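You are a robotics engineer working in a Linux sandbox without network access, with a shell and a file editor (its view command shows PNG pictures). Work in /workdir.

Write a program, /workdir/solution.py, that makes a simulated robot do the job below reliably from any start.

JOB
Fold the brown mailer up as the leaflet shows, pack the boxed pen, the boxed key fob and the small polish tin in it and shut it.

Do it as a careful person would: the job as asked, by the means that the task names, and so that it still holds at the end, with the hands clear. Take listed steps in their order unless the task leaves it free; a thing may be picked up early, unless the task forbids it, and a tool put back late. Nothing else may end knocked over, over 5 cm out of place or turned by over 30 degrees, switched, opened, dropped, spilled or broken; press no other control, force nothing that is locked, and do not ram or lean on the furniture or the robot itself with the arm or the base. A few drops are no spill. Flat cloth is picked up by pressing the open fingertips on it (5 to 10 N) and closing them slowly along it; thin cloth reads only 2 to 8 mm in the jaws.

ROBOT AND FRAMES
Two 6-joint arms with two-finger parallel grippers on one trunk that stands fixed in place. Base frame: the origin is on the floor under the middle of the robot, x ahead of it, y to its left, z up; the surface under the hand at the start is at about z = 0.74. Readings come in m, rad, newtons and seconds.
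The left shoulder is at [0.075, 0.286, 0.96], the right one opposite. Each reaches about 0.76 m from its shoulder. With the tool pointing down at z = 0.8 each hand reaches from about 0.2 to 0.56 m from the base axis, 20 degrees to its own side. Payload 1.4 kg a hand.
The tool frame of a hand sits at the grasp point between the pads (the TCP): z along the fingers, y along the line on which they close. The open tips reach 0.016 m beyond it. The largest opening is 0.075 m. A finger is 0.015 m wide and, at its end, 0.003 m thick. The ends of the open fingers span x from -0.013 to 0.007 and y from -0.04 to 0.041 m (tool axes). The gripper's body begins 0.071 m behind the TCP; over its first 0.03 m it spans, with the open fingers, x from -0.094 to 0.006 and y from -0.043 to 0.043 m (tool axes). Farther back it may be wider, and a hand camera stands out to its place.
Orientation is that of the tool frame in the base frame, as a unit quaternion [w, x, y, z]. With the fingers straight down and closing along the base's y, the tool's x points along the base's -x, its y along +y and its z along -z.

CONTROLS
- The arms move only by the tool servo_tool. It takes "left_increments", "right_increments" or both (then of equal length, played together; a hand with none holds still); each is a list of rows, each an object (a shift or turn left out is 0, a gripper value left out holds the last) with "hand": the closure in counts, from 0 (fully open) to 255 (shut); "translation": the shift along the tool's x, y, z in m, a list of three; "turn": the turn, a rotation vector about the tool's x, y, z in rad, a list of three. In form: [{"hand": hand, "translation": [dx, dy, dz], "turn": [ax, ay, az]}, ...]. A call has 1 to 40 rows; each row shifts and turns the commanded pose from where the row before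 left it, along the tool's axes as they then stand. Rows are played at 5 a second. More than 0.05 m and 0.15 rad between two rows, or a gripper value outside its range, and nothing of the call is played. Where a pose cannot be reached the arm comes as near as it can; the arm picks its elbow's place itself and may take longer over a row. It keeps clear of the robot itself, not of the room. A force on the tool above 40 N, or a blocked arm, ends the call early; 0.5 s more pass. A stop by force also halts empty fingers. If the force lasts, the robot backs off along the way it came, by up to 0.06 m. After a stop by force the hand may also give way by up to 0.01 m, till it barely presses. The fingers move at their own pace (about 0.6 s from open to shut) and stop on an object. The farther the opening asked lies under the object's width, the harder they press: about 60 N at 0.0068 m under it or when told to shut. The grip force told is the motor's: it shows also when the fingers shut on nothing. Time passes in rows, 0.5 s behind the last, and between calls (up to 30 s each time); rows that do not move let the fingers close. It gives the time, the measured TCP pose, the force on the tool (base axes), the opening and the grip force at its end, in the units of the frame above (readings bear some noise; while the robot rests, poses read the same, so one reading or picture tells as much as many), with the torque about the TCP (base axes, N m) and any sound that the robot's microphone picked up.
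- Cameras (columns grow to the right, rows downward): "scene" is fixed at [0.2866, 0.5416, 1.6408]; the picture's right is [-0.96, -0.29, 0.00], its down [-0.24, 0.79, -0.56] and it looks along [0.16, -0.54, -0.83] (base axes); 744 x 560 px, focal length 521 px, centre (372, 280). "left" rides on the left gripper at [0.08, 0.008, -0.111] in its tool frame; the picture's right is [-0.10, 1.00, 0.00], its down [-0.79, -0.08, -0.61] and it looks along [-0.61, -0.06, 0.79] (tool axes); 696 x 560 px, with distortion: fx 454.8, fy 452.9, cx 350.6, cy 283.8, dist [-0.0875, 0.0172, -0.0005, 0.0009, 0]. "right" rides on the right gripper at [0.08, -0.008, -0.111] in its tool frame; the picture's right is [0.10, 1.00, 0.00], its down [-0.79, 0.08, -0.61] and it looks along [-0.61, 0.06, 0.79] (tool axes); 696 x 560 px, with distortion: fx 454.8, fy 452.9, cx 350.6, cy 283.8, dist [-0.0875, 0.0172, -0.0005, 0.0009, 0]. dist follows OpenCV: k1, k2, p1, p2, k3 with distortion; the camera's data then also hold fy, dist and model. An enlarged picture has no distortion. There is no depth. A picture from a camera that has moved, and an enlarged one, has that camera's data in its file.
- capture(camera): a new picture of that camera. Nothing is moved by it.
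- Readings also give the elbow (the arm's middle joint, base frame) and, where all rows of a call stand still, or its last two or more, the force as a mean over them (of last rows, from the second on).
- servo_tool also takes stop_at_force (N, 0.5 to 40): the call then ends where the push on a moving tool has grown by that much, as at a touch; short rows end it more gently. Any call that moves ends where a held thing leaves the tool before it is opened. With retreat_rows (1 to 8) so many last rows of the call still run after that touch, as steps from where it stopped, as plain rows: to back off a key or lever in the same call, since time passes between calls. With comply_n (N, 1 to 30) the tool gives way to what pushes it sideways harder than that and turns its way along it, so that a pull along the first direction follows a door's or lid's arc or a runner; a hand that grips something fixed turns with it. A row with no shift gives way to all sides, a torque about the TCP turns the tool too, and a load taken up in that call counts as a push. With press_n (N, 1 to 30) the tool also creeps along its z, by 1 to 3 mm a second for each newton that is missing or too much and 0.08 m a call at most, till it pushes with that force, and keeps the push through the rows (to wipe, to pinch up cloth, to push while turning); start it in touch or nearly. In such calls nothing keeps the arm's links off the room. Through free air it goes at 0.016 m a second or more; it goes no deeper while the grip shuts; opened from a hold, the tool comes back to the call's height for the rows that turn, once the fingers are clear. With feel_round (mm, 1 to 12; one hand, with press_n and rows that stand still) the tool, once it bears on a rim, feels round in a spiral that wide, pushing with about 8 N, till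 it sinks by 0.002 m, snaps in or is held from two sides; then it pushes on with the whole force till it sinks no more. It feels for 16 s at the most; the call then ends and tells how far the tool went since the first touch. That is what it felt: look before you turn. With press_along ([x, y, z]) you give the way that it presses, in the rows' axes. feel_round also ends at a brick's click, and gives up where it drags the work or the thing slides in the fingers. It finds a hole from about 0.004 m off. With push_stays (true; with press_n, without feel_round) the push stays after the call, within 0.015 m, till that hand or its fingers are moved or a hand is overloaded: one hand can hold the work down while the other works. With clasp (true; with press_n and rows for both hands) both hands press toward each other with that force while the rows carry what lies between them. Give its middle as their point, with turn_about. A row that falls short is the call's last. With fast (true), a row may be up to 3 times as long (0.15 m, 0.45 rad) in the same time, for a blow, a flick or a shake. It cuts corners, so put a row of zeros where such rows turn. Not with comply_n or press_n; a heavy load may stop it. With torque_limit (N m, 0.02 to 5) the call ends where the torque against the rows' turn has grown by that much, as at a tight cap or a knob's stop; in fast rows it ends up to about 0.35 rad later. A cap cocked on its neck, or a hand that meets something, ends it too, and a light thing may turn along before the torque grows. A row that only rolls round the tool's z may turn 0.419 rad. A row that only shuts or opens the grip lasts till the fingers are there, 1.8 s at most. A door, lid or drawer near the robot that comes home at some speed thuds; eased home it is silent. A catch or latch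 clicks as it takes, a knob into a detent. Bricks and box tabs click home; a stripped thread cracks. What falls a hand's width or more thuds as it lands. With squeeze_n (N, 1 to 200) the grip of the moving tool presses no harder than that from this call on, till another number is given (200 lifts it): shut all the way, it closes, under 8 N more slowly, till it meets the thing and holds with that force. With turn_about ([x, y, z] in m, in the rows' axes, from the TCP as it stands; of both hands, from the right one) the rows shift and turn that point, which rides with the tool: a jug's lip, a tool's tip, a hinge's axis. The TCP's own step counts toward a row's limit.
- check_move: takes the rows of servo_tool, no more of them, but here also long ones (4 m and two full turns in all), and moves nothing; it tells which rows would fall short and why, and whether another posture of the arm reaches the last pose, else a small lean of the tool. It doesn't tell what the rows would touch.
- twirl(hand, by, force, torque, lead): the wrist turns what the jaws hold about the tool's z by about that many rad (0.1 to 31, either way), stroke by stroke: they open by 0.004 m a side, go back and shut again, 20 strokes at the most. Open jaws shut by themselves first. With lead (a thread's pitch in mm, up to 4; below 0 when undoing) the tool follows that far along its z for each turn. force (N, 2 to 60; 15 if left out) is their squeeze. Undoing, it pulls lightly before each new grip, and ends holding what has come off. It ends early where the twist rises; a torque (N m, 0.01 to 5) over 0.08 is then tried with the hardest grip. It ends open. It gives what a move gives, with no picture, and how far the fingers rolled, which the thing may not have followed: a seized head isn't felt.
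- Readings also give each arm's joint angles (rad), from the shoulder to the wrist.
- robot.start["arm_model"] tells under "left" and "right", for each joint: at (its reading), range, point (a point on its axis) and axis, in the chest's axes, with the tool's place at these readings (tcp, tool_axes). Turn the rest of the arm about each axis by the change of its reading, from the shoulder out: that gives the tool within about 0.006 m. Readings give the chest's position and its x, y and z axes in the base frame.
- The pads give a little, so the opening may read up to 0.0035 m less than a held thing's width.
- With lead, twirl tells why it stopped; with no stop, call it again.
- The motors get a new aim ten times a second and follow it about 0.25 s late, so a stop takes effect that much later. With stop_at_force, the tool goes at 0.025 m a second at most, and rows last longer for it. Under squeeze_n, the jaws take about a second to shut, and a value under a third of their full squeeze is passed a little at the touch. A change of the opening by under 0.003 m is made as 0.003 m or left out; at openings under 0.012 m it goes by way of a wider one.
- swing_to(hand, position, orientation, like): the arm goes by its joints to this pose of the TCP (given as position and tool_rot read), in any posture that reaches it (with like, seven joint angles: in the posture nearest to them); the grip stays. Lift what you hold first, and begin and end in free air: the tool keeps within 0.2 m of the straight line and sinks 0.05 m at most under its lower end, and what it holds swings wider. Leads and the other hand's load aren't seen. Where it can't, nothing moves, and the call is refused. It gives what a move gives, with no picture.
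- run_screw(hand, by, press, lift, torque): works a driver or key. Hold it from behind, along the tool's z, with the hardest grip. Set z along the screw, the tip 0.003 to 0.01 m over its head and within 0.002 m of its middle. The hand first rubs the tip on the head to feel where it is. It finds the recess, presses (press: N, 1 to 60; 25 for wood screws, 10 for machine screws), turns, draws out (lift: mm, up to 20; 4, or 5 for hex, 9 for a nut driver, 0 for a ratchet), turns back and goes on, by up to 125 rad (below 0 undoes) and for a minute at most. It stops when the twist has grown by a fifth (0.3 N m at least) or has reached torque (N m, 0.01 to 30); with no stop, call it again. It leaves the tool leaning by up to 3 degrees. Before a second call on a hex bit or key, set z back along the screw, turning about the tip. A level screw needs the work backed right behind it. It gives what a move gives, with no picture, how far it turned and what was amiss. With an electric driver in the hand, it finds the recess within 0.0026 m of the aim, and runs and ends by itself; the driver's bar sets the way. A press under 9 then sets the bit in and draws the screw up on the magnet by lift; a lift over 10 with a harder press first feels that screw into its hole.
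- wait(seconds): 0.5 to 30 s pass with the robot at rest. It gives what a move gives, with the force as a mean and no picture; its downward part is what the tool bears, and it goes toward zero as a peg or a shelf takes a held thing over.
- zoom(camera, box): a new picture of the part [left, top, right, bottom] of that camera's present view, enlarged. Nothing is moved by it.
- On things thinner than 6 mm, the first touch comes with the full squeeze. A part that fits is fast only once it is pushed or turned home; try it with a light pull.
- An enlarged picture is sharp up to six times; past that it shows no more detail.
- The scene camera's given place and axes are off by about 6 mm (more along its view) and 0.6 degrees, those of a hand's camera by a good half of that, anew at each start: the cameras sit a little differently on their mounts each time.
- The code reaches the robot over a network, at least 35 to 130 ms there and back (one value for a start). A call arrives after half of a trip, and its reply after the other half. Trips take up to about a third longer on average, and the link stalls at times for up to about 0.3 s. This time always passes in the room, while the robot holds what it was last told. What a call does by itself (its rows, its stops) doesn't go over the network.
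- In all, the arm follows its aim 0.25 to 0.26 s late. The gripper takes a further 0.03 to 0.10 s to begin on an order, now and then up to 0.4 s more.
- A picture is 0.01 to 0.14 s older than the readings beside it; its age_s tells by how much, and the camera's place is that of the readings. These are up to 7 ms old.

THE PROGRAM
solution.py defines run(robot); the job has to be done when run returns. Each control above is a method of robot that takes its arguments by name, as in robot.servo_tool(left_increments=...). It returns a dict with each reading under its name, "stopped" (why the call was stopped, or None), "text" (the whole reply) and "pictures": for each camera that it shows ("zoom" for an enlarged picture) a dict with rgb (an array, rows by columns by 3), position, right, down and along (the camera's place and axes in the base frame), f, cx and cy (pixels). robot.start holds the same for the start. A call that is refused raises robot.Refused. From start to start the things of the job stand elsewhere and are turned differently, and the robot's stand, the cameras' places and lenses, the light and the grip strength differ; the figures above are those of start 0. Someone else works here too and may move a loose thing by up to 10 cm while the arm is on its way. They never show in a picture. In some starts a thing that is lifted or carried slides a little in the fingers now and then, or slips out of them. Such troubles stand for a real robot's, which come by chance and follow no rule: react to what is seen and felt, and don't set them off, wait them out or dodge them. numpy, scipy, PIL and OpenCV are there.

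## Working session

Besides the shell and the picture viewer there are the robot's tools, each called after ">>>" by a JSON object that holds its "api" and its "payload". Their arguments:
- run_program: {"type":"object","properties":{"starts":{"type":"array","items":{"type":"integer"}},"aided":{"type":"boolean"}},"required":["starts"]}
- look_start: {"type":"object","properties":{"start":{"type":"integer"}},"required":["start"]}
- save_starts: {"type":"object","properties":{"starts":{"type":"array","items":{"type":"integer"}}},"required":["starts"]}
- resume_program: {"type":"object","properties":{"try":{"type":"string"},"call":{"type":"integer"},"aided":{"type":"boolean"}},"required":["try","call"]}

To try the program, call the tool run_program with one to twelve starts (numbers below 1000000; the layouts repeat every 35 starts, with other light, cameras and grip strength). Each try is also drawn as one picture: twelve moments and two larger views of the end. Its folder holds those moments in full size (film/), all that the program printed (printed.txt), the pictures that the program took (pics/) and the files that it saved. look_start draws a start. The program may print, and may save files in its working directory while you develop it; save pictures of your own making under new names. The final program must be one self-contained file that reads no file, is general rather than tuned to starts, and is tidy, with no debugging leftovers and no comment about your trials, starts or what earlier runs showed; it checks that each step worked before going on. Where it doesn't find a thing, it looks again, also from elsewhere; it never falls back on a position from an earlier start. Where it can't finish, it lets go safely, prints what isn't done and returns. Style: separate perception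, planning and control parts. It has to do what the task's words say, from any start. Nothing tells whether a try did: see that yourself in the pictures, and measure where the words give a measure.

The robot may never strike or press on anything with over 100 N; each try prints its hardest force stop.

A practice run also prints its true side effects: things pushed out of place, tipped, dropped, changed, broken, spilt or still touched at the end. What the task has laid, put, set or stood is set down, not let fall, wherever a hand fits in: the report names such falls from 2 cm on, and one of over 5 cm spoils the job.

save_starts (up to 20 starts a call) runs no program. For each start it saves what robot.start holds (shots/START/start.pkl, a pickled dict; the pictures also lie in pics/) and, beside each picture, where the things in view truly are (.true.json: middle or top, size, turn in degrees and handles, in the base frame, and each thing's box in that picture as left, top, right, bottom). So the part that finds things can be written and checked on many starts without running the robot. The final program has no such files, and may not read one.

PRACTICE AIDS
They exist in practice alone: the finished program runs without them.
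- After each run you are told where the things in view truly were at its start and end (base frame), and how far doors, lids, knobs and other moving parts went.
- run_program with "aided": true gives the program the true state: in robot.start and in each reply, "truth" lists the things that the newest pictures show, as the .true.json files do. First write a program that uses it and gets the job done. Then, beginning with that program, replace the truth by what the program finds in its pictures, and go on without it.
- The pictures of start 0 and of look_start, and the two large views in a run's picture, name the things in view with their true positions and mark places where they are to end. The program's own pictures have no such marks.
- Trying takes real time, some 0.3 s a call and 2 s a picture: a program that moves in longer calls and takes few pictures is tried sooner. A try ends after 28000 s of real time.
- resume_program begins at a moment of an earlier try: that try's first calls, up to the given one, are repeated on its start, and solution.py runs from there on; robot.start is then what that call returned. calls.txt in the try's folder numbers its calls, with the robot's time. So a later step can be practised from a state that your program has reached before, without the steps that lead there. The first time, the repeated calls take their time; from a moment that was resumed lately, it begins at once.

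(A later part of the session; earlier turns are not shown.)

```bash
cd /workdir; sed -n 431,850p src/moves.py
```

```text
        self.side = np.sign(self.turn[:, :, 1] @ world.frames()['lid'][:3, 2])
        self.spot = np.tile([0.192, 0.139 * SIGN[hand], 0], (len(pitch), 1))
        self.liking = -0.004 * pitch - 0.02 * np.abs(skew)

    def loaded(self, angle):
        sway = 13 * self.bent(angle) * np.cos(angle * DEG) * np.interp(angle, (self.end, 160), (1, 0))
        return self.world.but(folds={self.name: angle, 'lid': self.world.folds['lid'] + sway})

    def relaxed(self, angle, share=1):
        world = self.loaded(angle + share * (95 - angle))
        return world.but(folds={'lid': world.folds['lid'] * (1 - share) + self.world.folds['lid'] * share})

    def at(self, world, off=0.0, width=OPEN):
        frame = world.frames()[self.carrier]
        corner = tip_against(self.turn, apply(frame, self.spot) - frame[:3, 2] * off, frame[:3, 2], 0.0015)
        return corner @ shift(-Y * np.asarray(self.side)[..., None] * (width / 2 + 0.0015))

    def clear(self, world):
        return self.at(world, 0.016) @ shift(-Z * 0.035)

    def squeezing(self):
        """Poses and openings with which the jaws close on wing and lid."""
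        widths = np.linspace(OPEN, 0.012, 8)
        angles = np.linspace(self.end, 172, 8)
        return [self.at(self.loaded(angle), 0, width) for angle, width in zip(angles, widths)], widths

    def stations(self):
        flat = Station(self.squeezing()[0][-1], 0.012, self.loaded(172), [self.name, 'lid'], 0.09)
        return super().stations() + [flat]


class Flap(Sweep):
    """The fingers take the tuck flap by its faces and bend it while the lid leans back."""
    varied = ('grasp', 'spot', 'liking')
    width, reach = 0.04, 0.05

    def __init__(self, hand, world, end=120, recline=-60):
        super().__init__(hand, world, 'tuck flap', 'tuck flap', end)
        self.touch, self.recline = ['tuck flap'], recline - world.folds['lid']
        skew, facing, y = grid(np.arange(-45, 46, 15), (1, -1), (-0.04, 0, 0.04))
        self.grasp = rot(Z, skew * DEG) @ axes(-X, facing[:, None] * Y)
        self.spot = np.c_[np.full(len(y), 0.28), y, np.full(len(y), CARD / 2)]
        self.liking = -0.002 * np.abs(skew) - 2 * np.abs(y)

    @property
    def turn(self):
        return self.at(self.world)[..., :3, :3]

    def loaded(self, angle):
        share = (angle - self.start) / (self.end - self.start)
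        return self.world.but(folds={self.name: angle, 'lid': self.world.folds['lid'] + share * self.recline})

    def relaxed(self, angle, share=1):
        world = super().relaxed(angle, share)
        bend = world.folds['lid'] - self.world.folds['lid']
        return world.but(folds={'lid': world.folds['lid'] - share * 0.55 * bend})

    def at(self, world, off=0.0):
        return world.frames()[self.carrier] @ pose(self.grasp, self.spot) @ shift(-Z * (TIP + off))

    def clear(self, world):
        return self.at(world, 0.055)

    def push(self, angle):
        return -3 * self.bent(angle) * self.loaded(angle).frames()['lid'][:3, 2]


PITCHES = np.arange(-52.5, 53, 7.5)


def grasp_on_item(pitch):
    """Pose of the tool in the frame of the item that it holds across."""
    turn = rot(X, pitch * DEG) @ axes(-Z, Y)
    return pose(turn, np.multiply.outer(0.003 + 0.005 * np.abs(turn[..., 2, 0]), Z)) @ shift(-Z * TIP)


class Take(Move):
    """The fingers close across an item. One that is hard to reach is taken askew and turns as they close."""
    varied = ('pitch', 'tools', 'liking')

    def __init__(self, hand, world, name):
        self.hand, self.world, self.name, across = hand, world, name, ITEMS[name][0]
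        self.width = min(across + 0.034, OPEN)
        yaws, skews = (np.arange(0, 360, 15), [0]) if name == 'tin' else ((0, 180), (-30, -15, 0, 15, 30))
        self.pitch, yaw, skew, tilt = grid(PITCHES, yaws, skews, (-14, -7, 0, 7, 14))
        raised = np.outer(np.abs(np.sin(tilt * DEG)) * (across / 2 + 0.006), Z)
        turn = rot(Z, (yaw + skew) * DEG) @ rot(Y, tilt * DEG)
        self.tools = world.things[name].frame @ pose(turn, raised) @ grasp_on_item(self.pitch)
        self.liking = -0.002 * np.abs(self.pitch) - 0.015 * np.abs(skew) - 0.03 * np.abs(tilt)

    def above(self, height=0.05):
        return shift(Z * height) @ self.tools @ shift(-Z * height / 3)

    def stations(self):
        world = self.world.without(self.name)
        return [Station(self.tools, self.width, world, ['board', 'table', 'floor'], 0.03),
                Station(self.above(), self.width, self.world)]


def free_spots(world, name):
    """Where an item may be set down, as x, y, turn and liking: the pen at the back, the others side by side."""
    xs, ys, yaws = {'fob': (np.arange(-0.016, 0.031, 0.002), (-0.044, -0.036, -0.028, 0.028, 0.036, 0.044), (0, 180)),
                    'pen': (np.arange(0.024, 0.035, 0.002), (-0.006, 0, 0.006), (0, 180)),
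                    'tin': (np.arange(-0.02, 0.029, 0.004), np.arange(-0.05, 0.051, 0.01), np.arange(0, 360, 30))}[name]
    x, y, yaw = grid(xs, ys, yaws)
    outlines = apply(world.place, outline_of_item(name) + np.c_[x, y, 0 * x + 0.01][:, None])
    room = np.min([world.things[other].distance(outlines).min(1) for other in world.packed() if other != name]
                  + [np.full(len(x), 0.01)], 0)
    liking = 25 * room + {'pen': 60 * x - 10 * np.abs(y), 'fob': 10 * np.abs(y), 'tin': 0}[name]
    return np.c_[x, y, yaw, liking][room > 0.002]


class Put(Move):
    """The hand sets the item that it holds down in the mailer."""
    varied = ('pitch', 'put', 'liking')

    def __init__(self, hand, world, name, pitches, likings=0):
        self.hand, self.world, self.name, across = hand, world.without(name), name, ITEMS[name][0]
        spots, self.width = free_spots(world, name), across + 0.006
        tilts = (-20, -10, 0, 10, 20) if name == 'tin' else np.arange(-30, 31, 5)
        which, tilt, raised, where = grid(range(len(pitches)), tilts, (0.005, 0.013), range(len(spots)))
        x, y, yaw, liking = spots[where].T
        raised = np.maximum(raised, np.abs(np.sin(tilt * DEG)) * (across / 2 + 0.003) + 0.002)
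        self.put = world.place @ pose(rot(Z, yaw * DEG) @ rot(Y, tilt * DEG), np.c_[x, y, CARD + raised])
        self.pitch = np.asarray(pitches)[which]
        self.liking = liking + np.broadcast_to(likings, len(pitches))[which] - 0.003 * np.abs(tilt) - 15 * raised

    def at(self, height=0.0):
        """The way in leans towards the front, clear of the lid."""
        return shift(height * (Z - 0.25 * self.world.place[:3, 0])) @ self.put @ grasp_on_item(self.pitch)

    def cargo(self):
        return apply(inv(grasp_on_item(self.pitch)), outline_of_item(self.name, 16))

    def stations(self):
        return [Station(self.at(height), self.width, self.world, ['floor', 'table']) for height in (0, 0.03, 0.095)]


class Shut(Move):
    """The open fingers come down astride the fold between lid and tuck flap, and lead the flap into the box.

    The rear fingertip bears so near the lid's crease that it outweighs the flap's push, and the box stays put."""
    varied = ('lean', 'facing', 'first', 'upright', 'spot', 'liking')
    reach, rear, flap, tucked = 0.048, 0.0726, 115, 63

    def __init__(self, hand, world):
        self.hand, self.world = hand, world
        self.lean, self.facing, self.first, self.upright, y = grid(
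            np.arange(-52.5, 53, 7.5), (1, -1), (0, 10, 20), (-10, -5, 0), (-0.02, 0, 0.02))
        self.spot = np.outer(y, Y)
        self.liking = -0.003 * np.abs(self.lean) - 0.002 * self.first - 0.03 * self.upright - 3 * np.abs(y)

    def state(self, lid, flap):
        return self.world.but(folds={'lid': lid, 'tuck flap': flap})

    def states(self):
        """Lid angle, flap angle, and how far the rear finger stands off the lid, all along the move."""
        lid, flap = self.world.folds['lid'], self.world.folds['tuck flap']
        over = max(lid + 4, 21)
        return np.array([(lid, flap, 1), (lid + 0.3 * (over - lid), flap + 9, 1), (over, flap + 17, 1),
                         (over + 4, flap + 27, 0), (max(over + 6, 33), 100, 0), (max(over + 8, 41), self.flap, 0),
                         (54, self.flap, 0), (self.tucked, self.flap - 2, 0)])

    def holding(self, front, pitch, width):
        """Pose of the hand with its front fingertip at that point."""
        turn = rot(Y, -pitch * DEG)
        tips = pose(turn @ rot(X, self.lean * DEG) @ axes(-Z, np.multiply.outer(self.facing, Y)), front + self.spot)
        return self.world.place @ shift(turn[..., 0] * np.asarray(width)[..., None] / 2) @ tips @ shift(-Z * TIP)

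    def at(self, lid, flap, apart):
        """Tool pose and opening with a fingertip on each side of the fold."""
        frames = panel_frames(self.state(lid, flap).folds)
        front = apply(frames['tuck flap'], PANELS['tuck flap'].hinge * X + X * self.reach)
        early = np.interp(lid + flap, (40, 90), (1, 0))
        pitch = np.maximum(early * self.first + (1 - early) * self.upright, lid - 51)
        closing, normal = turned(rot(Y, -pitch * DEG), X), frames['lid'][:3, 2]
        chord = (apply(frames['lid'], X * 0.2) - front) @ normal / (closing @ normal)
        width = np.minimum(chord + apart * (OPEN - chord), OPEN)
        return self.holding(front, pitch, width), width

    def pressing(self, lid, rear, pitch=3):
        """Pose of the open hand whose rear fingertip bears on the lid so far behind the fold."""
        tip = apply(panel_frames(self.state(lid, 90).folds)['lid'], (PANELS['tuck flap'].hinge - rear) * X)
        return self.holding(tip - rot(Y, -pitch * DEG) @ X * OPEN, pitch, OPEN)

    def clear(self):
        behind = -self.world.frames()['tuck flap'][:3, 2] * 0.02
        return shift(behind + Z * 0.02) @ self.at(*self.states()[0])[0]

    def away(self):
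        return shift(Z * 0.07) @ self.pressing(90, 0.04) @ shift(-Z * 0.04)

    def stations(self):
        touch = ['lid', 'tuck flap', 'front wall']
        leading = [(*self.at(*state), self.state(*state[:2])) for state in self.states()]
        return ([Station(tools, np.mean(width), world, touch, 0.06) for tools, width, world in leading]
                + [Station(self.pressing(lid, rear), OPEN, self.state(lid, 92), touch, 0.06)
                   for lid, rear in ((80, self.rear), (90, 0.04))]
                + [Station(self.clear(), OPEN, self.world), Station(self.away(), OPEN, self.state(90, 90))])


def ranked(move, others=None):
    """The possible candidates, best first, with their merits."""
    merits = rate(move.hand, move.stations(), others)
    for spread in move.refinements:
        move = move.pick(np.argsort(-merits - move.liking)[:30]).scattered(spread)
        merits = rate(move.hand, move.stations(), others)
    order = np.argsort(-merits - move.liking)
    order = order[merits[order] > GOOD_ENOUGH]
    return move.pick(order), merits[order]


def best(move, others=None):
    """The best candidate of the move, after its score."""
    move, merits = ranked(move, others)
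    return (merits[0] + move.liking[0], move.pick(0)) if len(merits) else NO_PLAN


def best_pair(move, holder, tries=14):
    """The best candidates of a move and of the other hand's hold that keep clear of each other, after their score."""
    move, merits = ranked(move)
    if not len(merits):
        return NO_PLAN
    holder, hold_merits = ranked(holder)
    plan = NO_PLAN
    if len(hold_merits):
        some = np.unique(np.geomspace(1, len(hold_merits), 500).astype(int) - 1)
        holder, hold_merits = holder.pick(some), hold_merits[some]
        held = np.array([station.spheres(holder.hand, ...) for station in holder.stations()[:2]])
        for k in np.unique(np.geomspace(1, len(merits), tries).astype(int) - 1):
            one = move.pick(k)
            if merits[k] + one.liking + holder.liking.max() <= plan[0]:
                break
            both = np.minimum(np.minimum(hold_merits, merits[k]), merit(apart(held, one.swept()).min(0)))
            scores = np.where(both > GOOD_ENOUGH, both + holder.liking + one.liking - holder.strain(one), -np.inf)
            if scores.max() > plan[0]:
                plan = scores.max(), one, holder.pick(scores.argmax())
    return plan


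class Gaze(Move):
    """The hand's camera looks from free air at a point, which shows so many rad above the picture's middle."""
    varied = ('tools', 'liking')

    def __init__(self, hand, world, point, mount, distances, steepest, above):
        turns = orientations(steepest, 15)
        which, distance = grid(range(len(turns)), distances)
        cameras = pose(turns[which] @ rot(X, -above), point - turns[which][:, :, 2] * distance[:, None])
        self.hand, self.world, self.tools, self.liking = hand, world, cameras @ inv(mount), np.zeros(len(which))

    def stations(self):
        return [Station(tools, OPEN, self.world) for tools in (self.tools, self.tools @ shift(Z * 0.03))]


# ======================================================================================================================
# Planning: the next moves towards each goal. A plan is its score followed by its moves.
# ======================================================================================================================

PARKED = {'left': pose(rot(Z, 0.9) @ rot(Y, -0.3) @ axes(-Z, -X), [0.29, 0.58, 0.97]),
          'right': pose(rot(Z, -0.2) @ rot(Y, -0.3) @ axes(-Z, -X), [0.36, -0.4, 0.97])}
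FLOOR_SPOTS = [(x, y) for x in (-0.03, -0.01, 0.01, 0.03) for y in (-0.08, -0.03, 0.03, 0.08)]


def top(plans):
    return max(plans, key=lambda plan: plan[0])


def first_of(plans):
    """The first plan that is good, else the best."""
    found = NO_PLAN
    for plan in plans:
        found = top([found, plan])
        if found[0] > 0.3:
            break
    return found


def lies_flat(side, world):
    return edge_height(world, f'{side} inner wall', (0, 0.249 * SIGN[side])) < 0.005


def side_spots(side, world):
    spots = [(x, y * SIGN[side]) for x in (-0.04, -0.02, 0, 0.02, 0.04) for y in (0.125, 0.145, 0.165)]
    return spots if lies_flat(side, world) else []


def pressed(move, spots=()):
    """Plan for the move while the other hand presses on the floor or on one of the further spots."""
    return best_pair(move, Press(OTHER[move.hand], move.worlds(), FLOOR_SPOTS + list(spots)))


def clamped(move):
    return best_pair(move, Clamp(OTHER[move.hand], move.worlds()))


def plan_back_wall(world, peak):
    spots = [(0.2372, 0.112), (0.2345, 0.1195)]
    hook = partial(Hook, 'left', world, 'back wall', 'left lid wing', spots=spots, outward=(0.94, 0.34))
    if edge_height(world, 'left lid wing', spots[0]) < GAP_TO_HOOK:
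        return first_of(pressed(hook(end)) for end in (45, 30))
    if world.folds['back wall'] < 22:
        return pressed(hook(90))
    return pressed(hook(peak, width=0.032), side_spots('right', world))


def plan_propping(rock, end):
    """While one hand rocks the blank, the other props the front wall; the first then presses the floor down."""
    prop = Prop(OTHER[rock.hand], rock, end)
    prop = prop.pick(rate(prop.hand, prop.stations()[-2:], rock.swept()) > GOOD_ENOUGH)
    score, *moves = best_pair(prop, Press(rock.hand, prop.worlds(), FLOOR_SPOTS))
    return (score, rock, *moves) if moves else NO_PLAN


def plan_rocking(world):
    rocks = [rock for hand in HANDS for rock in best(Rock(hand, world))[1:]]
    return first_of(top([NO_PLAN] + [plan_propping(rock, end) for rock in rocks]) for end in (90, 60, 42))


def plan_front_wall(world, peak):
    spots = [(-0.1315, y) for y in (-0.075, -0.04, 0.04, 0.075)]
    hook = partial(Hook, world=world, name='front wall', carrier='front wall', spots=spots, outward=(-1, 0))
    if world.folds['front wall'] < 22:
        return top(pressed(hook(hand, end=90)) for hand in HANDS)
    return top(pressed(hook(hand, end=peak, width=0.032), side_spots(OTHER[hand], world)) for hand in HANDS)


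def plan_ear(name, world, peak):
    side = name.split()[0]
    return pressed(Ear(side, world, name, peak), side_spots(OTHER[side], world))


def plan_reclining(world):
    return top(clamped(Recline(hand, world, -14)) for hand in HANDS if OTHER[hand] in world.locked)


def plan_side_wall(side, world):
    carrier, spots = f'{side} inner wall', [(x, 0.249 * SIGN[side]) for x in (0, -0.03, 0.03)]
    hook = partial(Hook, side, world, f'{side} outer wall', carrier, spots=spots, outward=(0, SIGN[side]))
    if edge_height(world, carrier, spots[0]) < GAP_TO_HOOK:
        return pressed(hook(30))
    return first_of(pressed(hook(end)) for end in (105, 76))


def plan_roll(side, world):
    if OTHER[side] in world.locked:
        return clamped(Roll(side, world))
    roll = Roll(side, world.but(folds={'front wall': 88}))
    plan = best_pair(roll, FrontClamp(OTHER[side], [world] + roll.worlds()))
    return plan if plan[1:] or world.folds['front wall'] < 76 else pressed(Roll(side, world))


def plan_wing(side, world):
    return clamped(Wing(side, world))


def plan_flap(world):
    return top(clamped(Flap(hand, world)) for hand in HANDS)


def plan_packing(name, world):
    for hand in HANDS[::-1]:
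        take, merits = ranked(Take(hand, world, name))
        pitches, first = np.unique(take.pitch, return_index=True)
        score, *put = best(Put(hand, world, name, pitches, (merits + take.liking)[first] - 1)) if len(first) else NO_PLAN
        if put:
            return score, take.pick(first[list(pitches).index(put[0].pitch)]), put[0]
    return NO_PLAN


def plan_shutting(world):
    return top(best(Shut(hand, world)) for hand in HANDS)


def plan_drag(world, goal):
    """Holds with which the mailer slides to the goal: a clamp on a finished wall, or else a press of each hand."""
    worlds = [world.moved(place) for place in places_between(world.place, goal, 3)]
    if world.locked:
        return top(best(Clamp(side, worlds)) for side in world.locked)
    scores, presses = [], []
    for hand in HANDS[::-1]:
        ys = (0.07, 0.14, 0.21) if lies_flat(hand, world) else (0.04, 0.08)
        spots = [(x, y * SIGN[hand]) for x in (-0.02, 0, 0.03) for y in ys]
        press = Press(hand, worlds, spots, [-abs(abs(y) - 0.14) - abs(x) for x, y in spots])
        press.liking -= 3 * np.abs(press.turn[:, 2, 1])
        score, *press = best(press, presses[0].swept() if presses else None)
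        if not press:
            return NO_PLAN
        scores, presses = scores + [score], presses + press
    return min(scores), *presses


def plan_lookout(arm, world, points, steepest, eyes, shunned, others):
    """A pose near the present joints from which the hand sees the points, out of the way of the other cameras."""
    hand, mount, joints, middle = arm.hand, arm.mount, arm.joints, (points.min(0) + points.max(0)) / 2
    gaze, merits = ranked(Gaze(hand, world, middle, mount, (0.35, 0.43), steepest, 0.26), others)
    if not len(merits):
        return PARKED[hand]
    cameras, spheres = gaze.tools @ mount, gaze.stations()[0].spheres(hand, ...)
    local = (points - cameras[:, None, :3, 3]) @ cameras[:, :3, :3]
    own = slice(2 * len(FINGER) + 12)
    seen = ~hidden(local, 0, apply(inv(mount), hand_spheres(np.eye(4), OPEN)[own]), RADII[own] + 0.004)
    seen &= np.all(np.abs(local[..., :2]) < local[..., 2:] * [0.72, 0.58], -1)
    covered = sum(hidden(points, eye, spheres[:, RADII > 0.008], RADII[RADII > 0.008] + 0.02).mean(1) for eye in eyes)
    alike = np.max(unit(cameras[:, :3, 3] - middle) @ unit(np.array(eyes + shunned) - middle).T, 1)
    far = np.linalg.norm((world.chains[hand].solve(gaze.tools)[0] - joints) * [1, 1, 1, 0.5, 0.5, 0.3], axis=1)
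    return gaze.tools[np.argmax(merits + 2 * seen.mean(1) - 4 * covered - 5 * np.maximum(alike - 0.8, 0) - 0.2 * far)]


def plan_sightings(hand, world, mount, others, count=7):
    """Poses, with postures as unlike as may be, from which the hand sees the flat blank from close by."""
    gazes = [ranked(Gaze(hand, world, apply(world.place, [x, y * SIGN[hand], 0]), mount, (0.24, 0.3), 45, 0.12), others)
             for x, y in ((0, 0.1), (0.12, 0.06), (0, -0.05))]
    tools = np.concatenate([gaze.tools[merits > 0.7] for gaze, merits in gazes])
    if len(tools) < count:
        raise Trouble(f'the {hand} hand cannot get over the mailer')
    joints = world.chains[hand].solve(tools)[0] * [1.5, 1.5, 1.5, 1, 1, 0.6]
    chosen = [np.linalg.norm(joints - joints.mean(0), axis=1).argmin()]
    while len(chosen) < count:
        chosen.append(np.linalg.norm(joints[:, None] - joints[chosen], axis=2).min(1).argmax())
    return tools[sorted(chosen, key=lambda k: joints[k, 5])]
```

```bash
cd /workdir; cut -c1-170 runs/098_start11/log.txt | head -150
```

```text
/workdir/runs/098_start11 Fri Jan  1 05:02:37 2027
PLAN roll the right inner wall over 0.65
    Roll right 228 z [ 7.4  0.  -6.7] x [-6.7 -0.  -7.4] spot [  15. -228.    0.] f0.00
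    FrontClamp left 0 z [ 0.3 -3.8 -9.2] x [ 0.   9.2 -3.8] spot [-63.  50.  46.] f0.00
  confirm 756 1453s sh0.91 n296 d1
   moved 758 mailer [6. 1. 1.] yaw-1 tilt0
  clamped 0.0022 760 1462s [ 5.  -0.8  0.9] F[-0.1 -0.   1. ] k0.0 FW87 BW74 L10
  in 767 1474s [ 4.9 -5.8  2.1] F[-3.9 -0.2  5.2] k1.0 FW88 BW74 ROW43 RWT22 RIW6
  stage 64 768 1476s [ 5.4 -0.6  3.5] F[-3.8 -0.5  6.1] k1.0 FW88 ROW65 RWT23 RIW6
  stage 83 769 1477s [ 5.8 -0.   3.2] F[-4.4 -0.7  6.2] k1.0 FW88 ROW82 RWT25 RIW7
  stage 108 770 1479s [5.5 3.8 1.4] F[-4.8 -1.   5.6] k1.0 FW88 ROW90 RWT34 RIW11
  stage 138 771 1480s [6.2 0.  2.7] F[-3.   0.1  4.5] k0.9 FW88 ROW90 RWT49 RIW16
  stage 168 772 1482s [ 5.7 -0.4  4.4] F[-2.3 -0.7  1.4] k1.0 FW88 BW74 ROW90 RWT59 RIW30
  stage 198 773 1484s [ 4.8 -0.8  3.4] F[-3.3 -2.2  2.5] k1.2 FW88 BW74 ROW90 RWT42 RIW80
  stage 228 774 1485s [ 7.6  8.5 11.6] F[-3.  -4.   1.8] k1.3 FW88 BW74 ROW89 RWT37 RIW93
  settled 776 1487s [6.8 6.3 9.3] F[-6.  -6.   3.2] k1.6 FW88 BW74 ROW89 RWT35 RIW99
  pinch 0.0248 782 1496s [ 8.4 10.  15.4] F[-0.3 -0.  -3.3] k1.6 FW88 BW77 ROW90 RWT36 RIW115
  pinch 0.0185 783 1499s [ 8.1  7.4 14.9] F[ 0.1  0.5 -3.7] k1.6 FW88 BW78 ROW90 RWT43 RIW117
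  pinch 0.0089 784 1502s [ 7.2  4.5 14.2] F[-0.2  1.2 -3.3] k1.6 FW88 BW80 ROW90 RWT53 RIW125
  bear 0.0081 786 1505s [ 9.3  5.9 23.3] F[  2.4  -0.9 -11.3] k1.6 FW88 BW81 ROW90 RWT55 RIW123
   !! 787 stopped stopped in row 1 (right hand): the force on the tool passed its limit at 51 N (the readings are from after the stop); the commanded pose is now the meas
  grip 0.0192 789 1507s [0. 0. 0.] F[-2.8 -2.2  5.5] k1.6 FW88 BW81 ROW90 RWT47 RIW120
  bear 0.0181 790 1508s [1.3 1.1 1.5] F[ 0.6 -4.5 -8.9] k1.6 FW88 BW81 ROW90 RWT49 RIW120
  bear 0.0181 791 1510s [1.  1.1 0.8] F[  1.6  -4.7 -14.5] k1.6 FW88 BW82 ROW90 RWT53 RIW117
  bear 0.0181 792 1511s [ 0.3  1.1 -0.6] F[  2.2  -5.  -18.2] k1.6 FW88 BW82 ROW90 RWT58 RIW112
  bear 0.0181 793 1512s [ 0.3  1.2 -1.1] F[  2.1  -5.1 -18.1] k1.6 FW88 BW82 ROW90 RWT63 RIW107
  bear 0.0181 794 1513s [ 0.3  1.  -1.5] F[  2.1  -5.1 -18. ] k1.6 FW88 BW82 ROW89 RWT66 RIW103
  pinch 0.0085 795 1515s [-0.4 -1.7 -2.5] F[  2.9  -2.4 -22.4] k1.6 FW88 BW83 ROW90 RWT69 RIW111
  grip 0.0137 796 1517s [-0.3 -0.4 -2.5] F[  0.9  -4.7 -20.6] k1.6 FW88 BW83 ROW90 RWT71 RIW103
  bear 0.0137 797 1518s [ 0.7 -1.7 -3.7] F[  0.6  -2.2 -12.3] k1.6 FW88 BW83 ROW90 RWT71 RIW103
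  pinch 0.0085 798 1520s [ 1.1 -3.4 -3.4] F[  2.4  -0.1 -13.6] k1.6 FW87 BW83 ROW90 RWT71 RIW109
  bear 0.0085 799 1521s [ 1.2 -2.7 -1.7] F[  2.4  -1.  -16.6] k1.6 FW87 BW83 ROW90 RWT71 RIW109
  bear 0.0085 800 1522s [ 0.4 -2.9 -2.2] F[  1.7  -2.9 -17.2] k1.6 FW87 BW83 ROW90 RWT71 RIW109
  bear 0.0085 801 1524s [ 0.7 -2.4 -1.7] F[  2.2  -3.7 -20. ] k1.6 FW87 BW83 ROW90 RWT71 RIW109
  grip 0.0133 802 1525s [ 0.9 -1.9 -1.9] F[  0.8  -5.1 -19.8] k1.6 FW87 BW83 ROW90 RWT70 RIW109
  bear 0.0133 803 1526s [ 1.3 -2.6 -3.4] F[  1.   -1.5 -13.9] k1.6 FW87 BW83 ROW90 RWT70 RIW109
  grip 0.0133 804 1528s [ 1.3 -2.6 -3.3] F[  1.1  -1.5 -14. ] k1.6 FW88 BW83 ROW90 RWT70 RIW109
  bear 0.0133 805 1529s [ 1.9 -1.9 -1.3] F[  2.3  -1.8 -16.1] k1.6 FW88 BW83 ROW90 RWT70 RIW109
  bear 0.0129 806 1530s [ 1.4 -2.2 -1.3] F[  1.3  -4.  -15.3] k1.6 FW88 BW83 ROW90 RWT70 RIW109
  bear 0.0129 807 1531s [ 1.1 -1.9 -1.4] F[  1.9  -4.2 -19.1] k1.6 FW87 BW83 ROW90 RWT70 RIW109
  bear 0.0129 808 1532s [ 1.1 -1.9 -1.4] F[  1.9  -4.2 -19.1] k1.6 FW87 BW83 ROW90 RWT70 RIW109
  bear 0.0129 809 1534s [ 1.2 -1.9 -1.4] F[  1.9  -4.2 -19.1] k1.6 FW87 BW83 ROW90 RWT70 RIW109
  pinch 0.0085 810 1535s [ 1.8 -3.1 -1.5] F[  2.   -3.8 -19.7] k1.6 FW87 BW83 ROW90 RWT70 RIW110
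  grip 0.0133 811 1537s [ 1.7 -3.2 -1.9] F[  3.3  -3.4 -23. ] k1.6 FW87 BW83 ROW90 RWT70 RIW109
  bear 0.0133 812 1538s [ 2.1 -3.4 -3.2] F[  0.7  -1.6 -13.1] k1.6 FW87 BW83 ROW90 RWT70 RIW109
  pinch 0.0085 813 1540s [ 2.3 -4.1 -2.8] F[  2.1  -0.3 -13.4] k1.6 FW87 BW83 ROW90 RWT70 RIW110
  bear 0.0085 814 1541s [ 3.2 -3.2 -0.5] F[  1.1  -2.4 -12.6] k1.6 FW87 BW83 ROW90 RWT70 RIW110
  bear 0.0085 815 1542s [ 3.  -2.8 -0. ] F[  1.3  -3.6 -15.6] k1.6 FW87 BW83 ROW90 RWT70 RIW110
  bear 0.0085 816 1543s [ 2.1 -3.6 -1.3] F[  1.8  -3.9 -19.2] k1.6 FW87 BW83 ROW90 RWT70 RIW110
  grip 0.0122 817 1546s [ 2.7 -1.7 -1.2] F[ -0.1  -6.  -17.9] k1.6 FW87 BW83 ROW90 RWT70 RIW109
  bear 0.0126 818 1547s [ 3.1 -2.6 -2.8] F[ -0.2  -2.5 -12. ] k1.6 FW87 BW83 ROW90 RWT70 RIW109
  grip 0.0126 819 1548s [ 3.1 -2.7 -2.8] F[ -0.1  -2.4 -12. ] k1.6 FW87 BW83 ROW90 RWT70 RIW109
  bear 0.0126 820 1549s [ 3.9 -1.9 -0.4] F[  0.4  -3.6 -11.2] k1.6 FW87 BW83 ROW90 RWT70 RIW109
  bear 0.0126 821 1551s [ 3.5 -1.7 -0.1] F[  0.4  -4.6 -14.1] k1.6 FW87 BW83 ROW90 RWT70 RIW109
  bear 0.0126 822 1552s [ 2.9 -1.7 -0.9] F[  1.   -4.9 -17.8] k1.6 FW87 BW83 ROW90 RWT70 RIW109
  bear 0.0126 823 1553s [ 3.  -1.6 -1.1] F[  1.   -4.9 -17.8] k1.6 FW87 BW83 ROW90 RWT70 RIW109
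  bear 0.0126 824 1554s [ 3.  -1.6 -1.2] F[  1.   -4.9 -17.8] k1.6 FW87 BW83 ROW90 RWT70 RIW109
  pinch 0.0085 825 1556s [ 2.9 -2.6 -1.1] F[  2.1  -3.1 -21.3] k1.6 FW86 BW83 ROW90 RWT68 RIW112
  grip 0.0141 826 1558s [ 2.9 -1.2 -1.9] F[  0.7  -5.  -21.6] k1.6 FW87 BW83 ROW90 RWT72 RIW102
  bear 0.0141 827 1559s [ 3.6 -2.2 -2.9] F[  0.1  -2.1 -12.9] k1.6 FW87 BW83 ROW90 RWT72 RIW102
  pinch 0.0085 828 1561s [ 3.8 -3.3 -2.2] F[  2.   -0.  -14.4] k1.6 FW87 BW83 ROW90 RWT69 RIW111
  bear 0.0085 829 1562s [ 4.1 -2.8 -0.3] F[  1.7  -1.5 -16. ] k1.6 FW87 BW83 ROW90 RWT69 RIW111
  bear 0.0085 830 1563s [ 4.3 -2.6  0.1] F[  1.2  -3.3 -16.5] k1.6 FW87 BW83 ROW90 RWT69 RIW111
  bear 0.0085 831 1565s [ 3.5 -2.9 -0.5] F[  1.7  -3.9 -19.7] k1.6 FW87 BW83 ROW90 RWT69 RIW111
  grip 0.0133 832 1566s [ 4.1 -1.2 -0.9] F[ -0.6  -6.2 -17.9] k1.6 FW87 BW83 ROW90 RWT71 RIW103
  bear 0.0133 833 1568s [ 4.1 -2.  -2.7] F[ -0.3  -2.4 -12.6] k1.6 FW87 BW83 ROW90 RWT71 RIW103
  grip 0.0133 834 1569s [ 4.  -2.  -2.4] F[ -0.3  -2.4 -12.6] k1.6 FW87 BW83 ROW90 RWT71 RIW103
  bear 0.0133 835 1570s [ 4.6 -1.4 -0.3] F[  0.2  -3.4 -12.4] k1.6 FW87 BW83 ROW90 RWT71 RIW104
  bear 0.0133 836 1571s [ 4.2 -1.8 -0.8] F[  0.1  -4.6 -14.5] k1.6 FW87 BW83 ROW90 RWT71 RIW104
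  bear 0.0133 837 1573s [ 4.3 -0.8 -0.6] F[  0.8  -4.8 -18.4] k1.6 FW87 BW83 ROW90 RWT71 RIW104
  bear 0.0133 838 1574s [ 4.  -1.2 -0.7] F[ -0.5  -6.  -18.4] k1.6 FW87 BW83 ROW90 RWT71 RIW104
  bear 0.0133 839 1575s [ 4.1 -1.2 -0.7] F[ -0.5  -6.  -18.3] k1.6 FW87 BW83 ROW90 RWT71 RIW104
  pinch 0.0085 840 1577s [ 4.  -2.  -0.8] F[  1.6  -3.1 -21.6] k1.6 FW87 BW83 ROW90 RWT70 RIW110
  grip 0.0122 841 1578s [ 4.1 -2.1 -0.8] F[  1.1  -3.8 -20.4] k1.6 FW87 BW83 ROW90 RWT70 RIW109
  bear 0.0126 842 1580s [ 4.6 -3.4 -2.6] F[ -0.1  -1.8 -13.5] k1.6 FW87 BW83 ROW90 RWT70 RIW109
  pinch 0.0085 843 1582s [ 4.7 -3.7 -2.3] F[  1.3  -0.4 -13.9] k1.6 FW87 BW83 ROW90 RWT69 RIW111
  bear 0.0085 844 1583s [ 5.1 -2.6 -0. ] F[  0.6  -2.1 -14. ] k1.6 FW87 BW83 ROW90 RWT69 RIW111
  bear 0.0085 845 1584s [ 4.5 -3.3 -0.5] F[  0.6  -3.7 -16. ] k1.6 FW87 BW83 ROW90 RWT69 RIW111
  bear 0.0085 846 1585s [ 4.5 -2.9 -0.5] F[  1.2  -4.  -19.8] k1.6 FW87 BW83 ROW90 RWT69 RIW111
  grip 0.0126 847 1587s [ 4.7 -1.4 -0.5] F[ -0.8  -6.1 -18. ] k1.6 FW87 BW83 ROW90 RWT70 RIW109
  bear 0.0126 848 1588s [ 4.8 -2.5 -2.5] F[ -0.6  -2.3 -12.7] k1.6 FW87 BW83 ROW90 RWT70 RIW109
  grip 0.0126 849 1590s [ 4.9 -2.4 -2.4] F[ -0.5  -2.3 -12.8] k1.6 FW87 BW83 ROW90 RWT70 RIW109
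  bear 0.0126 850 1591s [ 5.6 -1.7 -0.1] F[ -0.2  -3.4 -11.6] k1.6 FW87 BW83 ROW90 RWT70 RIW109
  bear 0.0126 851 1592s [ 4.9 -1.9 -0.6] F[ -0.1  -4.5 -14.7] k1.6 FW87 BW83 ROW90 RWT70 RIW109
  bear 0.0126 852 1593s [ 5.  -1.2 -0.3] F[  0.6  -4.7 -18.5] k1.6 FW87 BW83 ROW90 RWT70 RIW109
  bear 0.0126 853 1594s [ 5.  -1.2 -0.3] F[  0.6  -4.7 -18.5] k1.6 FW87 BW83 ROW90 RWT70 RIW109
  bear 0.0126 854 1595s [ 5.  -1.2 -0.3] F[  0.6  -4.7 -18.5] k1.6 FW87 BW83 ROW90 RWT70 RIW109
   !! 855 stopped stopped in row 1 (right hand): the force on the tool passed its limit at 40 N (the readings are from after the stop); the commanded pose is now the meas
  pinch 0.0085 857 1598s [0. 0. 0.] F[ 0.4  1.7 -4.8] k1.6 FW87 BW83 ROW90 RWT69 RIW111
  grip 0.0133 858 1599s [0.6 0.9 0.6] F[ 0.4  0.6 -3.9] k1.6 FW87 BW83 ROW90 RWT66 RIW109
  bear 0.0133 859 1600s [2.8 3.  4.8] F[-0.8 -4.  -3.7] k1.6 FW87 BW83 ROW90 RWT66 RIW109
  pinch 0.0085 860 1602s [2.6 1.7 3.8] F[-0.2 -2.2 -6.8] k1.6 FW87 BW83 ROW90 RWT68 RIW112
  bear 0.0085 861 1604s [2.9 2.4 4.8] F[  0.8  -3.1 -11.3] k1.6 FW87 BW83 ROW90 RWT68 RIW112
  bear 0.0085 862 1605s [2.4 2.  4.2] F[  1.7  -3.9 -15.7] k1.6 FW87 BW83 ROW90 RWT68 RIW112
  bear 0.0085 863 1606s [1.9 1.5 3.2] F[  2.3  -4.1 -19.4] k1.6 FW87 BW83 ROW90 RWT68 RIW112
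  grip 0.0141 864 1608s [2.6 2.3 2.4] F[  2.   -5.8 -21.3] k1.6 FW86 BW83 ROW90 RWT72 RIW101
LOOK 875 1626s sh0.87 n740 d12 (0.426 0.228 5.7) r0 FW78 BW78 L9 LFE87 LBE75 LOW25 LWT10 LIW8 RFE15 RBE82 ROW51 RWT50 RIW63 | true RFE81 RWT41 RIW72 | real 415 cpu 5
PLAN roll the right inner wall over 0.57
    Roll right 228 z [ 6.7  0.  -7.4] x [-7.4 -0.  -6.7] spot [  15. -228.    0.] f0.00
    FrontClamp left 0 z [ 0.3 -3.8 -9.2] x [ 0.   9.2 -3.8] spot [-63.  50.  46.] f0.00
  confirm 878 1632s sh0.88 n269 d1
   moved 882 mailer [6. 1. 0.] yaw-1 tilt0
  clamped 0.0026 884 1643s [3.8 0.1 2.8] F[-1.  -0.4 -0.4] k0.0 FW87 BW75 L9
  in 891 1654s [0.8 0.2 3.9] F[-0.6 -0.9  2.8] k1.0 FW88 ROW50 RWT40 RIW72
  stage 81 892 1655s [ 3.3  8.5 11.1] F[ 0.3  0.5 -2.1] k1.0 FW88 BW80 ROW73 RWT40 RIW71
  stage 111 893 1657s [ 6.7  9.2 19.1] F[ 2.6 -1.1 -7.3] k0.9 FW88 BW87 ROW78 RWT40 RIW71
  stage 141 894 1658s [11.2 14.4 25.8] F[ 0.3 -1.8 -6.7] k1.5 FW88 BW87 ROW78 RWT39 RIW71
  TROUBLE the right inner wall is stuck 894 1658s 
LOOK 905 1676s sh0.89 n790 d6 (0.431 0.231 5.7) r0 FW78 BW75 L9 LFE86 LBE75 LOW23 LWT14 LIW5 RFE20 RBE87 ROW51 RWT47 RIW63 | true RFE81 RWT39 RIW72 | real 504 cpu 8
PLAN fold up the back wall 0.39
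    Hook left 91 z [ 2.7 -2.3 -9.3] x [ 0.7 -9.6  2.6] spot [237.2 112.    0. ] f0.00
    Press right 0 z [ 3.6  4.9 -7.9] x [-9.1 -0.2 -4.2] spot [-30.  30.   3.] f0.00
  confirm 909 1687s sh0.88 n251 d1
  in 918 1701s [-0.1 -0.6 -2.2] F[ 0.  -0.5 -0. ] k1.0 FW78 BW76 L9 LBE74 RBE86
  stage 85 919 1702s [-0.9 -0.2 -2.6] F[-0.7 -0.   2.2] k1.0 FW78 BW86 L11 LBE74 LLWg2 RBE86
  stage 91 920 1704s [ 2.4  0.8 -2.2] F[-1.3  0.3  1.9] k0.5 FW78 BW88 L14 LBE73 LLWg4 RBE86
  off 922 1708s [0.7 1.4 0.4] F[-1.4  0.8  3.1] k1.2 FW78 BW79 L10 LBE74 RBE86
LOOK 930 1726s sh0.89 n787 d1 (0.431 0.232 5.8) r0 FW78 BW78 L10 LFE86 LBE74 LOW23 LWT15 LIW4 RFE18 RBE98 ROW49 RWT48 RIW63 | true RFE81 RBE87 RWT39 RIW72 | real 558 cpu 
PLAN roll the right inner wall over 0.56
    Roll right 228 z [ 7.1 -0.  -7.1] x [-7.1  0.  -7.1] spot [  15. -228.    0.] f0.00
    FrontClamp left 0 z [ 0.3 -3.8 -9.2] x [ 0.   9.2 -3.8] spot [-63.  50.  46.] f0.00
  confirm 933 1732s sh0.87 n270 d0
   moved 937 mailer [6. 1. 1.] yaw-1 tilt0
  clamped 0.0026 939 1742s [ 2.8 -0.5  2.9] F[ 0.3 -0.7 -1.5] k0.0 FW88 BW76 L10
  in 945 1752s [-1.2  1.5  2.1] F[ 0.6 -0.1  0.1] k1.0 FW88 ROW48 RWT39 RIW72
  stage 79 946 1753s [-0.9  9.9  4.6] F[ 0.7  0.3 -1.4] k1.0 FW88 BW76 ROW44 RWT41 RIW74
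  stage 109 947 1755s [ 5.5 -9.1  5.8] F[ 3.6  2.8 -7.4] k0.5 FW88 BW76 ROW31 RWT44 RIW76
  stage 139 948 1756s [  3.8 -13.2   3.1] F[-0.1  1.3 -1. ] k0.5 FW88 BW76 ROW20 RWT45 RIW81
  stage 169 949 1758s [  1.8 -13.2  -1.3] F[-0.9  0.8  1.2] k0.5 FW88 ROW10 RWT46 RIW86
  stage 199 950 1760s [ -1.3 -13.7  -9.1] F[-0.9  0.2  1.4] k0.5 FW88 RWT46 RIW86
  stage 228 951 1761s [ -2.6 -13.8 -10.9] F[ 0.5  0.6 -0.2] k0.5 FW88 RWT42 RIW77
  settled 953 1763s [ -2.3 -10.3  -5.2] F[ 1.7  2.2 -0.7] k0.5 FW88 ROW4 RWT45 RIW77
  pinch 0.0022 959 1771s [-2.   2.7 -0.3] F[ 0.4 -0.2 -0.3] k0.5 FW88 BW76 ROW8 RWT50 RIW99
  bear 0.0022 961 1774s [-0.1  3.7  5.5] F[  3.1  -1.  -14.9] k0.5 FW88 BW77 ROW8 RWT50 RIW97
  grip 0.0129 962 1775s [0.2 3.9 0.1] F[  1.8  -2.3 -12.7] k0.5 FW88 BW77 RWT45 RIW105
  bear 0.0129 963 1776s [0.3 4.6 0.4] F[  4.1  -1.7 -17.7] k0.5 FW88 BW77 RWT45 RIW105
  bear 0.0129 964 1778s [-0.5  3.8 -1.3] F[  5.1  -1.6 -24.4] k0.5 FW89 BW77 RWT46 RIW104
  bear 0.0129 965 1779s [-1.7  2.2 -7.2] F[  6.1  -1.6 -30.3] k0.5 FW89 BW77 RWT46 RIW103
  bear 0.0129 966 1780s [-1.6  2.2 -7.2] F[  6.1  -1.6 -30.2] k0.5 FW89 BW77 RWT46 RIW103
  bear 0.0129 967 1781s [-1.6  2.1 -7.2] F[  6.1  -1.6 -30.2] k0.5 FW89 BW77 RWT46 RIW103
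  pinch 0.0022 968 1783s [-2.8  0.6 -8.2] F[  6.2  -0.7 -31.3] k0.5 FW89 BW77 ROW3 RWT47 RIW103
  grip 0.0129 969 1785s [-0.4  4.  -6.8] F[  4.6  -4.3 -26.9] k0.5 FW89 BW77 ROW2 RWT47 RIW102
  bear 0.0133 970 1786s [ 1.7  5.6 -2.5] F[  4.   -0.9 -20.5] k0.5 FW89 BW77 ROW2 RWT47 RIW102
  pinch 0.0022 971 1788s [ 1.6  3.5 -2.4] F[  4.9   1.3 -21.5] k0.5 FW89 BW77 ROW5 RWT47 RIW102
  bear 0.0022 972 1789s [ 2.2  4.2 -0.4] F[  5.   -0.2 -22.7] k0.5 FW89 BW77 ROW5 RWT47 RIW102
  bear 0.0022 973 1790s [ 1.5  3.8 -0.8] F[  4.6  -1.8 -22.6] k0.5 FW89 BW77 ROW5 RWT47 RIW102
  bear 0.0022 974 1791s [ 0.1  2.5 -5.8] F[  5.   -2.2 -25.9] k0.5 FW89 BW77 ROW5 RWT47 RIW102
  grip 0.0129 975 1793s [ 1.7  6.1 -5.3] F[  3.5  -5.  -24. ] k0.5 FW89 BW77 ROW4 RWT47 RIW101
  bear 0.0129 976 1794s [ 2.7  6.4 -2.4] F[  3.6  -1.3 -20.3] k0.5 FW89 BW77 ROW4 RWT47 RIW101
  grip 0.0129 977 1795s [ 2.7  6.6 -2.3] F[  3.7  -1.2 -20.3] k0.5 FW89 BW77 ROW4 RWT47 RIW101
```

```bash
cd /workdir; cat dev/lk.py; cut -c1-190 runs/097_start11/log.txt | tail -50; for s in 0 2 5 11 13 17; do ls -d runs/095_start$s 2>/dev/null; done; ls -d runs/095*; grep -n "HEEL" src/geo.py
```

```text
from lab import *
def tab(j,m,tag):
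    t=j.spy.truth;h=m.hand;F=dict(FLAT);F.update({n:t[n]['now'] for n in PANELS if n in t});a=j.arms[h]
    p=apply(panel_frames(F)[h+' inner wall'],[0,.249*SIGN[h],CARD/2])*1e3
    v=lambda n:'%.1f%s'%(F[n],'' if n in j.spy.fresh else '~')
    R=j.world.place[:3,:3].T
    print(tag,j.spy.n,'w%.1f'%(a.width*1e3),*[v(h+' '+n) for n in('outer wall','wall top','inner wall')],'v%.2f z%.2f'%(abs(p[1]),p[2]),'ears',v(h+' front ear'),v(h+' back ear'),'FW',v('front wall'),'BW',v('back wall'),'F',R@a.felt(),'e',R@a.error()*1e3)
class Stop(Exception): pass
class Lk(Lab):
    def lock(s,m):
        s.m=m;s.save('pinched');tab(s,m,'start');s.experiment(m);raise Stop()
    def break_off(s): raise Stop()
    def roll(s,m,h): s.h=h;super().roll(m,h)
    def experiment(s,m):
        body,hand,arm=s.body,m.hand,s.arms[m.hand]
        clicks,arm.contact,out=body.clicks,HEEL,3*SIGN[hand]*s.world.place[:3,1]
        def do(tag,f,*a,**k):
            f(hand,*a,**k);tab(s,m,tag)
            if body.clicks>clicks: raise Stop()
        do('out',body.bear,out);do('loose',body.grip,.013);do('go',body.go,m.astride(-.002),step=.003,force=out)
        for f in(10,16,22,26,26,26): do('press%d'%f,body.bear,out+m.thrust*f)
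        s.save('pressed')
        for q in(8,15,25): do('pinch%d'%q,body.pinch,q,10);do('loose',body.grip,.0135)
        for k in range(3):
            do('ease',body.bear,out+m.thrust*12);do('ease',body.bear,out+m.thrust*4);do('pinch40',body.pinch,40,8);do('pinch5',body.pinch,5,4)
            for f in(10,16,22,26): do('press%d'%f,body.bear,out+m.thrust*f)
            do('loose',body.grip,.0135);do('loose',body.grip,.017)
    FrontClamp left 0 z [ 0.3 -3.8 -9.2] x [ 0.   9.2 -3.8] spot [-63.  50.  46.] f0.00
  confirm 756 1453s sh0.93 n298 d1
   moved 759 mailer [5. 1. 0.] yaw-1 tilt0
  clamped 0.0026 761 1463s [ 4.9 -0.5  0.9] F[-0.1 -0.1  1. ] k0.0 FW87 BW75 L10
  in 767 1474s [ 4.8 -4.9  1.9] F[-4.6 -0.6  6. ] k1.0 FW88 BW75 ROW43 RWT23 RIW6
  stage 64 768 1475s [ 5.8 -0.5  2.7] F[-4.7 -1.   6.9] k1.0 FW88 ROW64 RWT24 RIW6
  stage 83 769 1477s [5.3 0.2 2.9] F[-4.2 -0.7  6.6] k1.0 FW88 ROW82 RWT25 RIW7
  stage 108 770 1479s [4.1 4.6 0.8] F[-4.  -0.7  5.2] k1.0 FW88 ROW90 RWT35 RIW11
  stage 138 771 1480s [ 5.9 -1.1  2.2] F[-2.7  0.4  4.5] k0.8 FW88 ROW90 RWT49 RIW16
  stage 168 772 1482s [ 6.3 -0.7  5.8] F[-3.2 -1.   3.2] k1.0 FW88 BW74 ROW90 RWT60 RIW28
  stage 198 773 1483s [ 4.4 -0.4  2.8] F[-2.9 -1.9  2. ] k1.2 FW88 BW74 ROW89 RWT43 RIW79
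  stage 228 774 1485s [ 6.5  9.3 10.4] F[-2.8 -4.1  1.5] k1.3 FW88 BW74 ROW89 RWT37 RIW94
  settled 776 1487s [5.4 7.6 8.2] F[-7.2 -7.1  6.2] k1.6 FW88 BW74 ROW89 RWT35 RIW98
  pinch 0.0244 782 1496s [ 8.4  8.8 14. ] F[ 0.9  0.1 -3.9] k1.6 FW88 BW77 ROW90 RWT38 RIW115
  pinch 0.0178 783 1499s [ 8.3  5.9 13.8] F[ 1.3  0.6 -4.3] k1.6 FW88 BW78 ROW90 RWT46 RIW117
  pinch 0.0085 784 1502s [ 7.5  3.  12.9] F[ 0.9  1.1 -3.8] k1.6 FW88 BW80 ROW90 RWT54 RIW124
CK pinched 784
start 784 w8.5 90.4 53.8 124.3 v95.61 z8.30 ears 90.0 90.0 FW 88.0 BW 79.9 F [ 0.9  1.1 -3.8] e [ 7.5  3.  12.9]
out 785 w8.5 90.4 54.8 123.8 v96.14 z8.19 ears 90.0 90.0 FW 88.0 BW 80.4 F [ 0.7 -1.  -6.6] e [ 8.3  2.6 13.2]
loose 786 w13.3 90.3 49.2 121.9 v87.69 z9.48 ears 89.9 89.9 FW 88.0 BW 81.1 F [-3.1 -4.7  0. ] e [ 7.3  4.  12.4]
go 787 w13.3 90.3 50.9 121.4 v88.97 z9.13 ears 89.9 89.9 FW 88.0 BW 81.3 F [-0.9 -2.7 -1.2] e [ 7.3  3.9 17.5]
   !! 788 stopped stopped in row 3 (right hand): the held thing left the tool; the commanded pose is now the measured one
   !! 791 stopped stopped in row 3 (right hand): the held thing left the tool; the commanded pose is now the measured one
press10 794 w12.9 90.1 56.3 118.5 v91.57 z8.33 ears 89.7 89.7 FW 87.9 BW 82.1 F [-1.1 -4.6 -6.7] e [6.8 6.3 9.6]
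press16 795 w12.9 90.1 57.8 117.1 v91.59 z8.17 ears 89.7 89.7 FW 87.9 BW 82.1 F [  0.2  -4.7 -12.4] e [5.8 6.1 8.6]
press22 796 w12.6 89.9 61.5 113.8 v91.86 z7.79 ears 89.6 89.6 FW 87.9 BW 82.2 F [  1.5  -4.3 -19.4] e [5.3 6.  7.8]
press26 797 w12.6 89.8 64.8 110.7 v91.93 z7.44 ears 89.6 89.5 FW 87.9 BW 82.5 F [  2.9  -4.1 -25.1] e [4.7 5.  2.5]
press26 798 w12.6 89.8 66.9 108.8 v92.07 z7.20 ears 89.6 89.5 FW 87.9 BW 82.7 F [  2.9  -3.9 -25.7] e [4.9 5.1 2.3]
press26 799 w12.6 89.7 70.0 106.0 v92.29 z6.85 ears 89.5 89.7 FW 87.9 BW 82.8 F [  3.2  -3.7 -26.4] e [5.  5.  2.3]
CK pressed 799
pinch8 800 w9.6 90.2 69.0 109.7 v95.49 z6.73 ears 89.8 90.5 FW 87.8 BW 83.0 F [  4.3  -2.5 -26.4] e [5.4 4.3 2.4]
loose 801 w13.3 89.8 69.8 108.9 v95.49 z6.69 ears 89.6 89.6 FW 87.8 BW 83.0 F [  3.1  -3.7 -26.6] e [5.3 5.4 2.5]
pinch15 802 w9.6 90.4 68.8 110.0 v95.60 z6.72 ears 90.4 90.2 FW 87.8 BW 83.0 F [  3.2  -3.5 -26.9] e [5.4 4.1 2.3]
loose 803 w13.3 89.8 69.7 109.1 v95.62 z6.70 ears 89.6 89.6 FW 87.8 BW 83.0 F [  2.8  -4.1 -25.9] e [5.3 5.3 2.6]
pinch25 804 w8.9 90.2 71.9 108.2 v97.04 z6.39 ears 89.8 89.8 FW 87.7 BW 83.2 F [  3.2  -3.4 -27.4] e [5.6 3.7 2.3]
   SOUND 805 click, click
loose 805 w13.3 89.6 81.2 98.2 v95.99 z5.40 ears 89.5 89.6 FW 87.7 BW 83.6 F [  3.3  -4.6 -26.8] e [6.8 4.1 1.8]
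  File "/workdir/snap/01030731/dev/lk.py", line 11, in lock
    s.m=m;s.save('pinched');tab(s,m,'start');s.experiment(m);raise Stop()
                                             ~~~~~~~~~~~~^^^
  File "/workdir/snap/01030731/dev/lk.py", line 23, in experiment
    for q in(8,15,25): do('pinch%d'%q,body.pinch,q,10);do('loose',body.grip,.0135)
                                                       ~~^^^^^^^^^^^^^^^^^^^^^^^^^
  File "/workdir/snap/01030731/dev/lk.py", line 19, in do
    if body.clicks>clicks: raise Stop()
                           ^^^^^^^^^^^^
lk.Stop

CK fail 805
real 221 cpu 2
runs/095_start0
runs/095_start2
runs/095_start5
runs/095_start11
runs/095_start17
runs/095_start0
runs/095_start11
runs/095_start17
runs/095_start2
runs/095_start5
runs/095_start9
133:HEEL = np.array([0.006, 0, -0.067])
```

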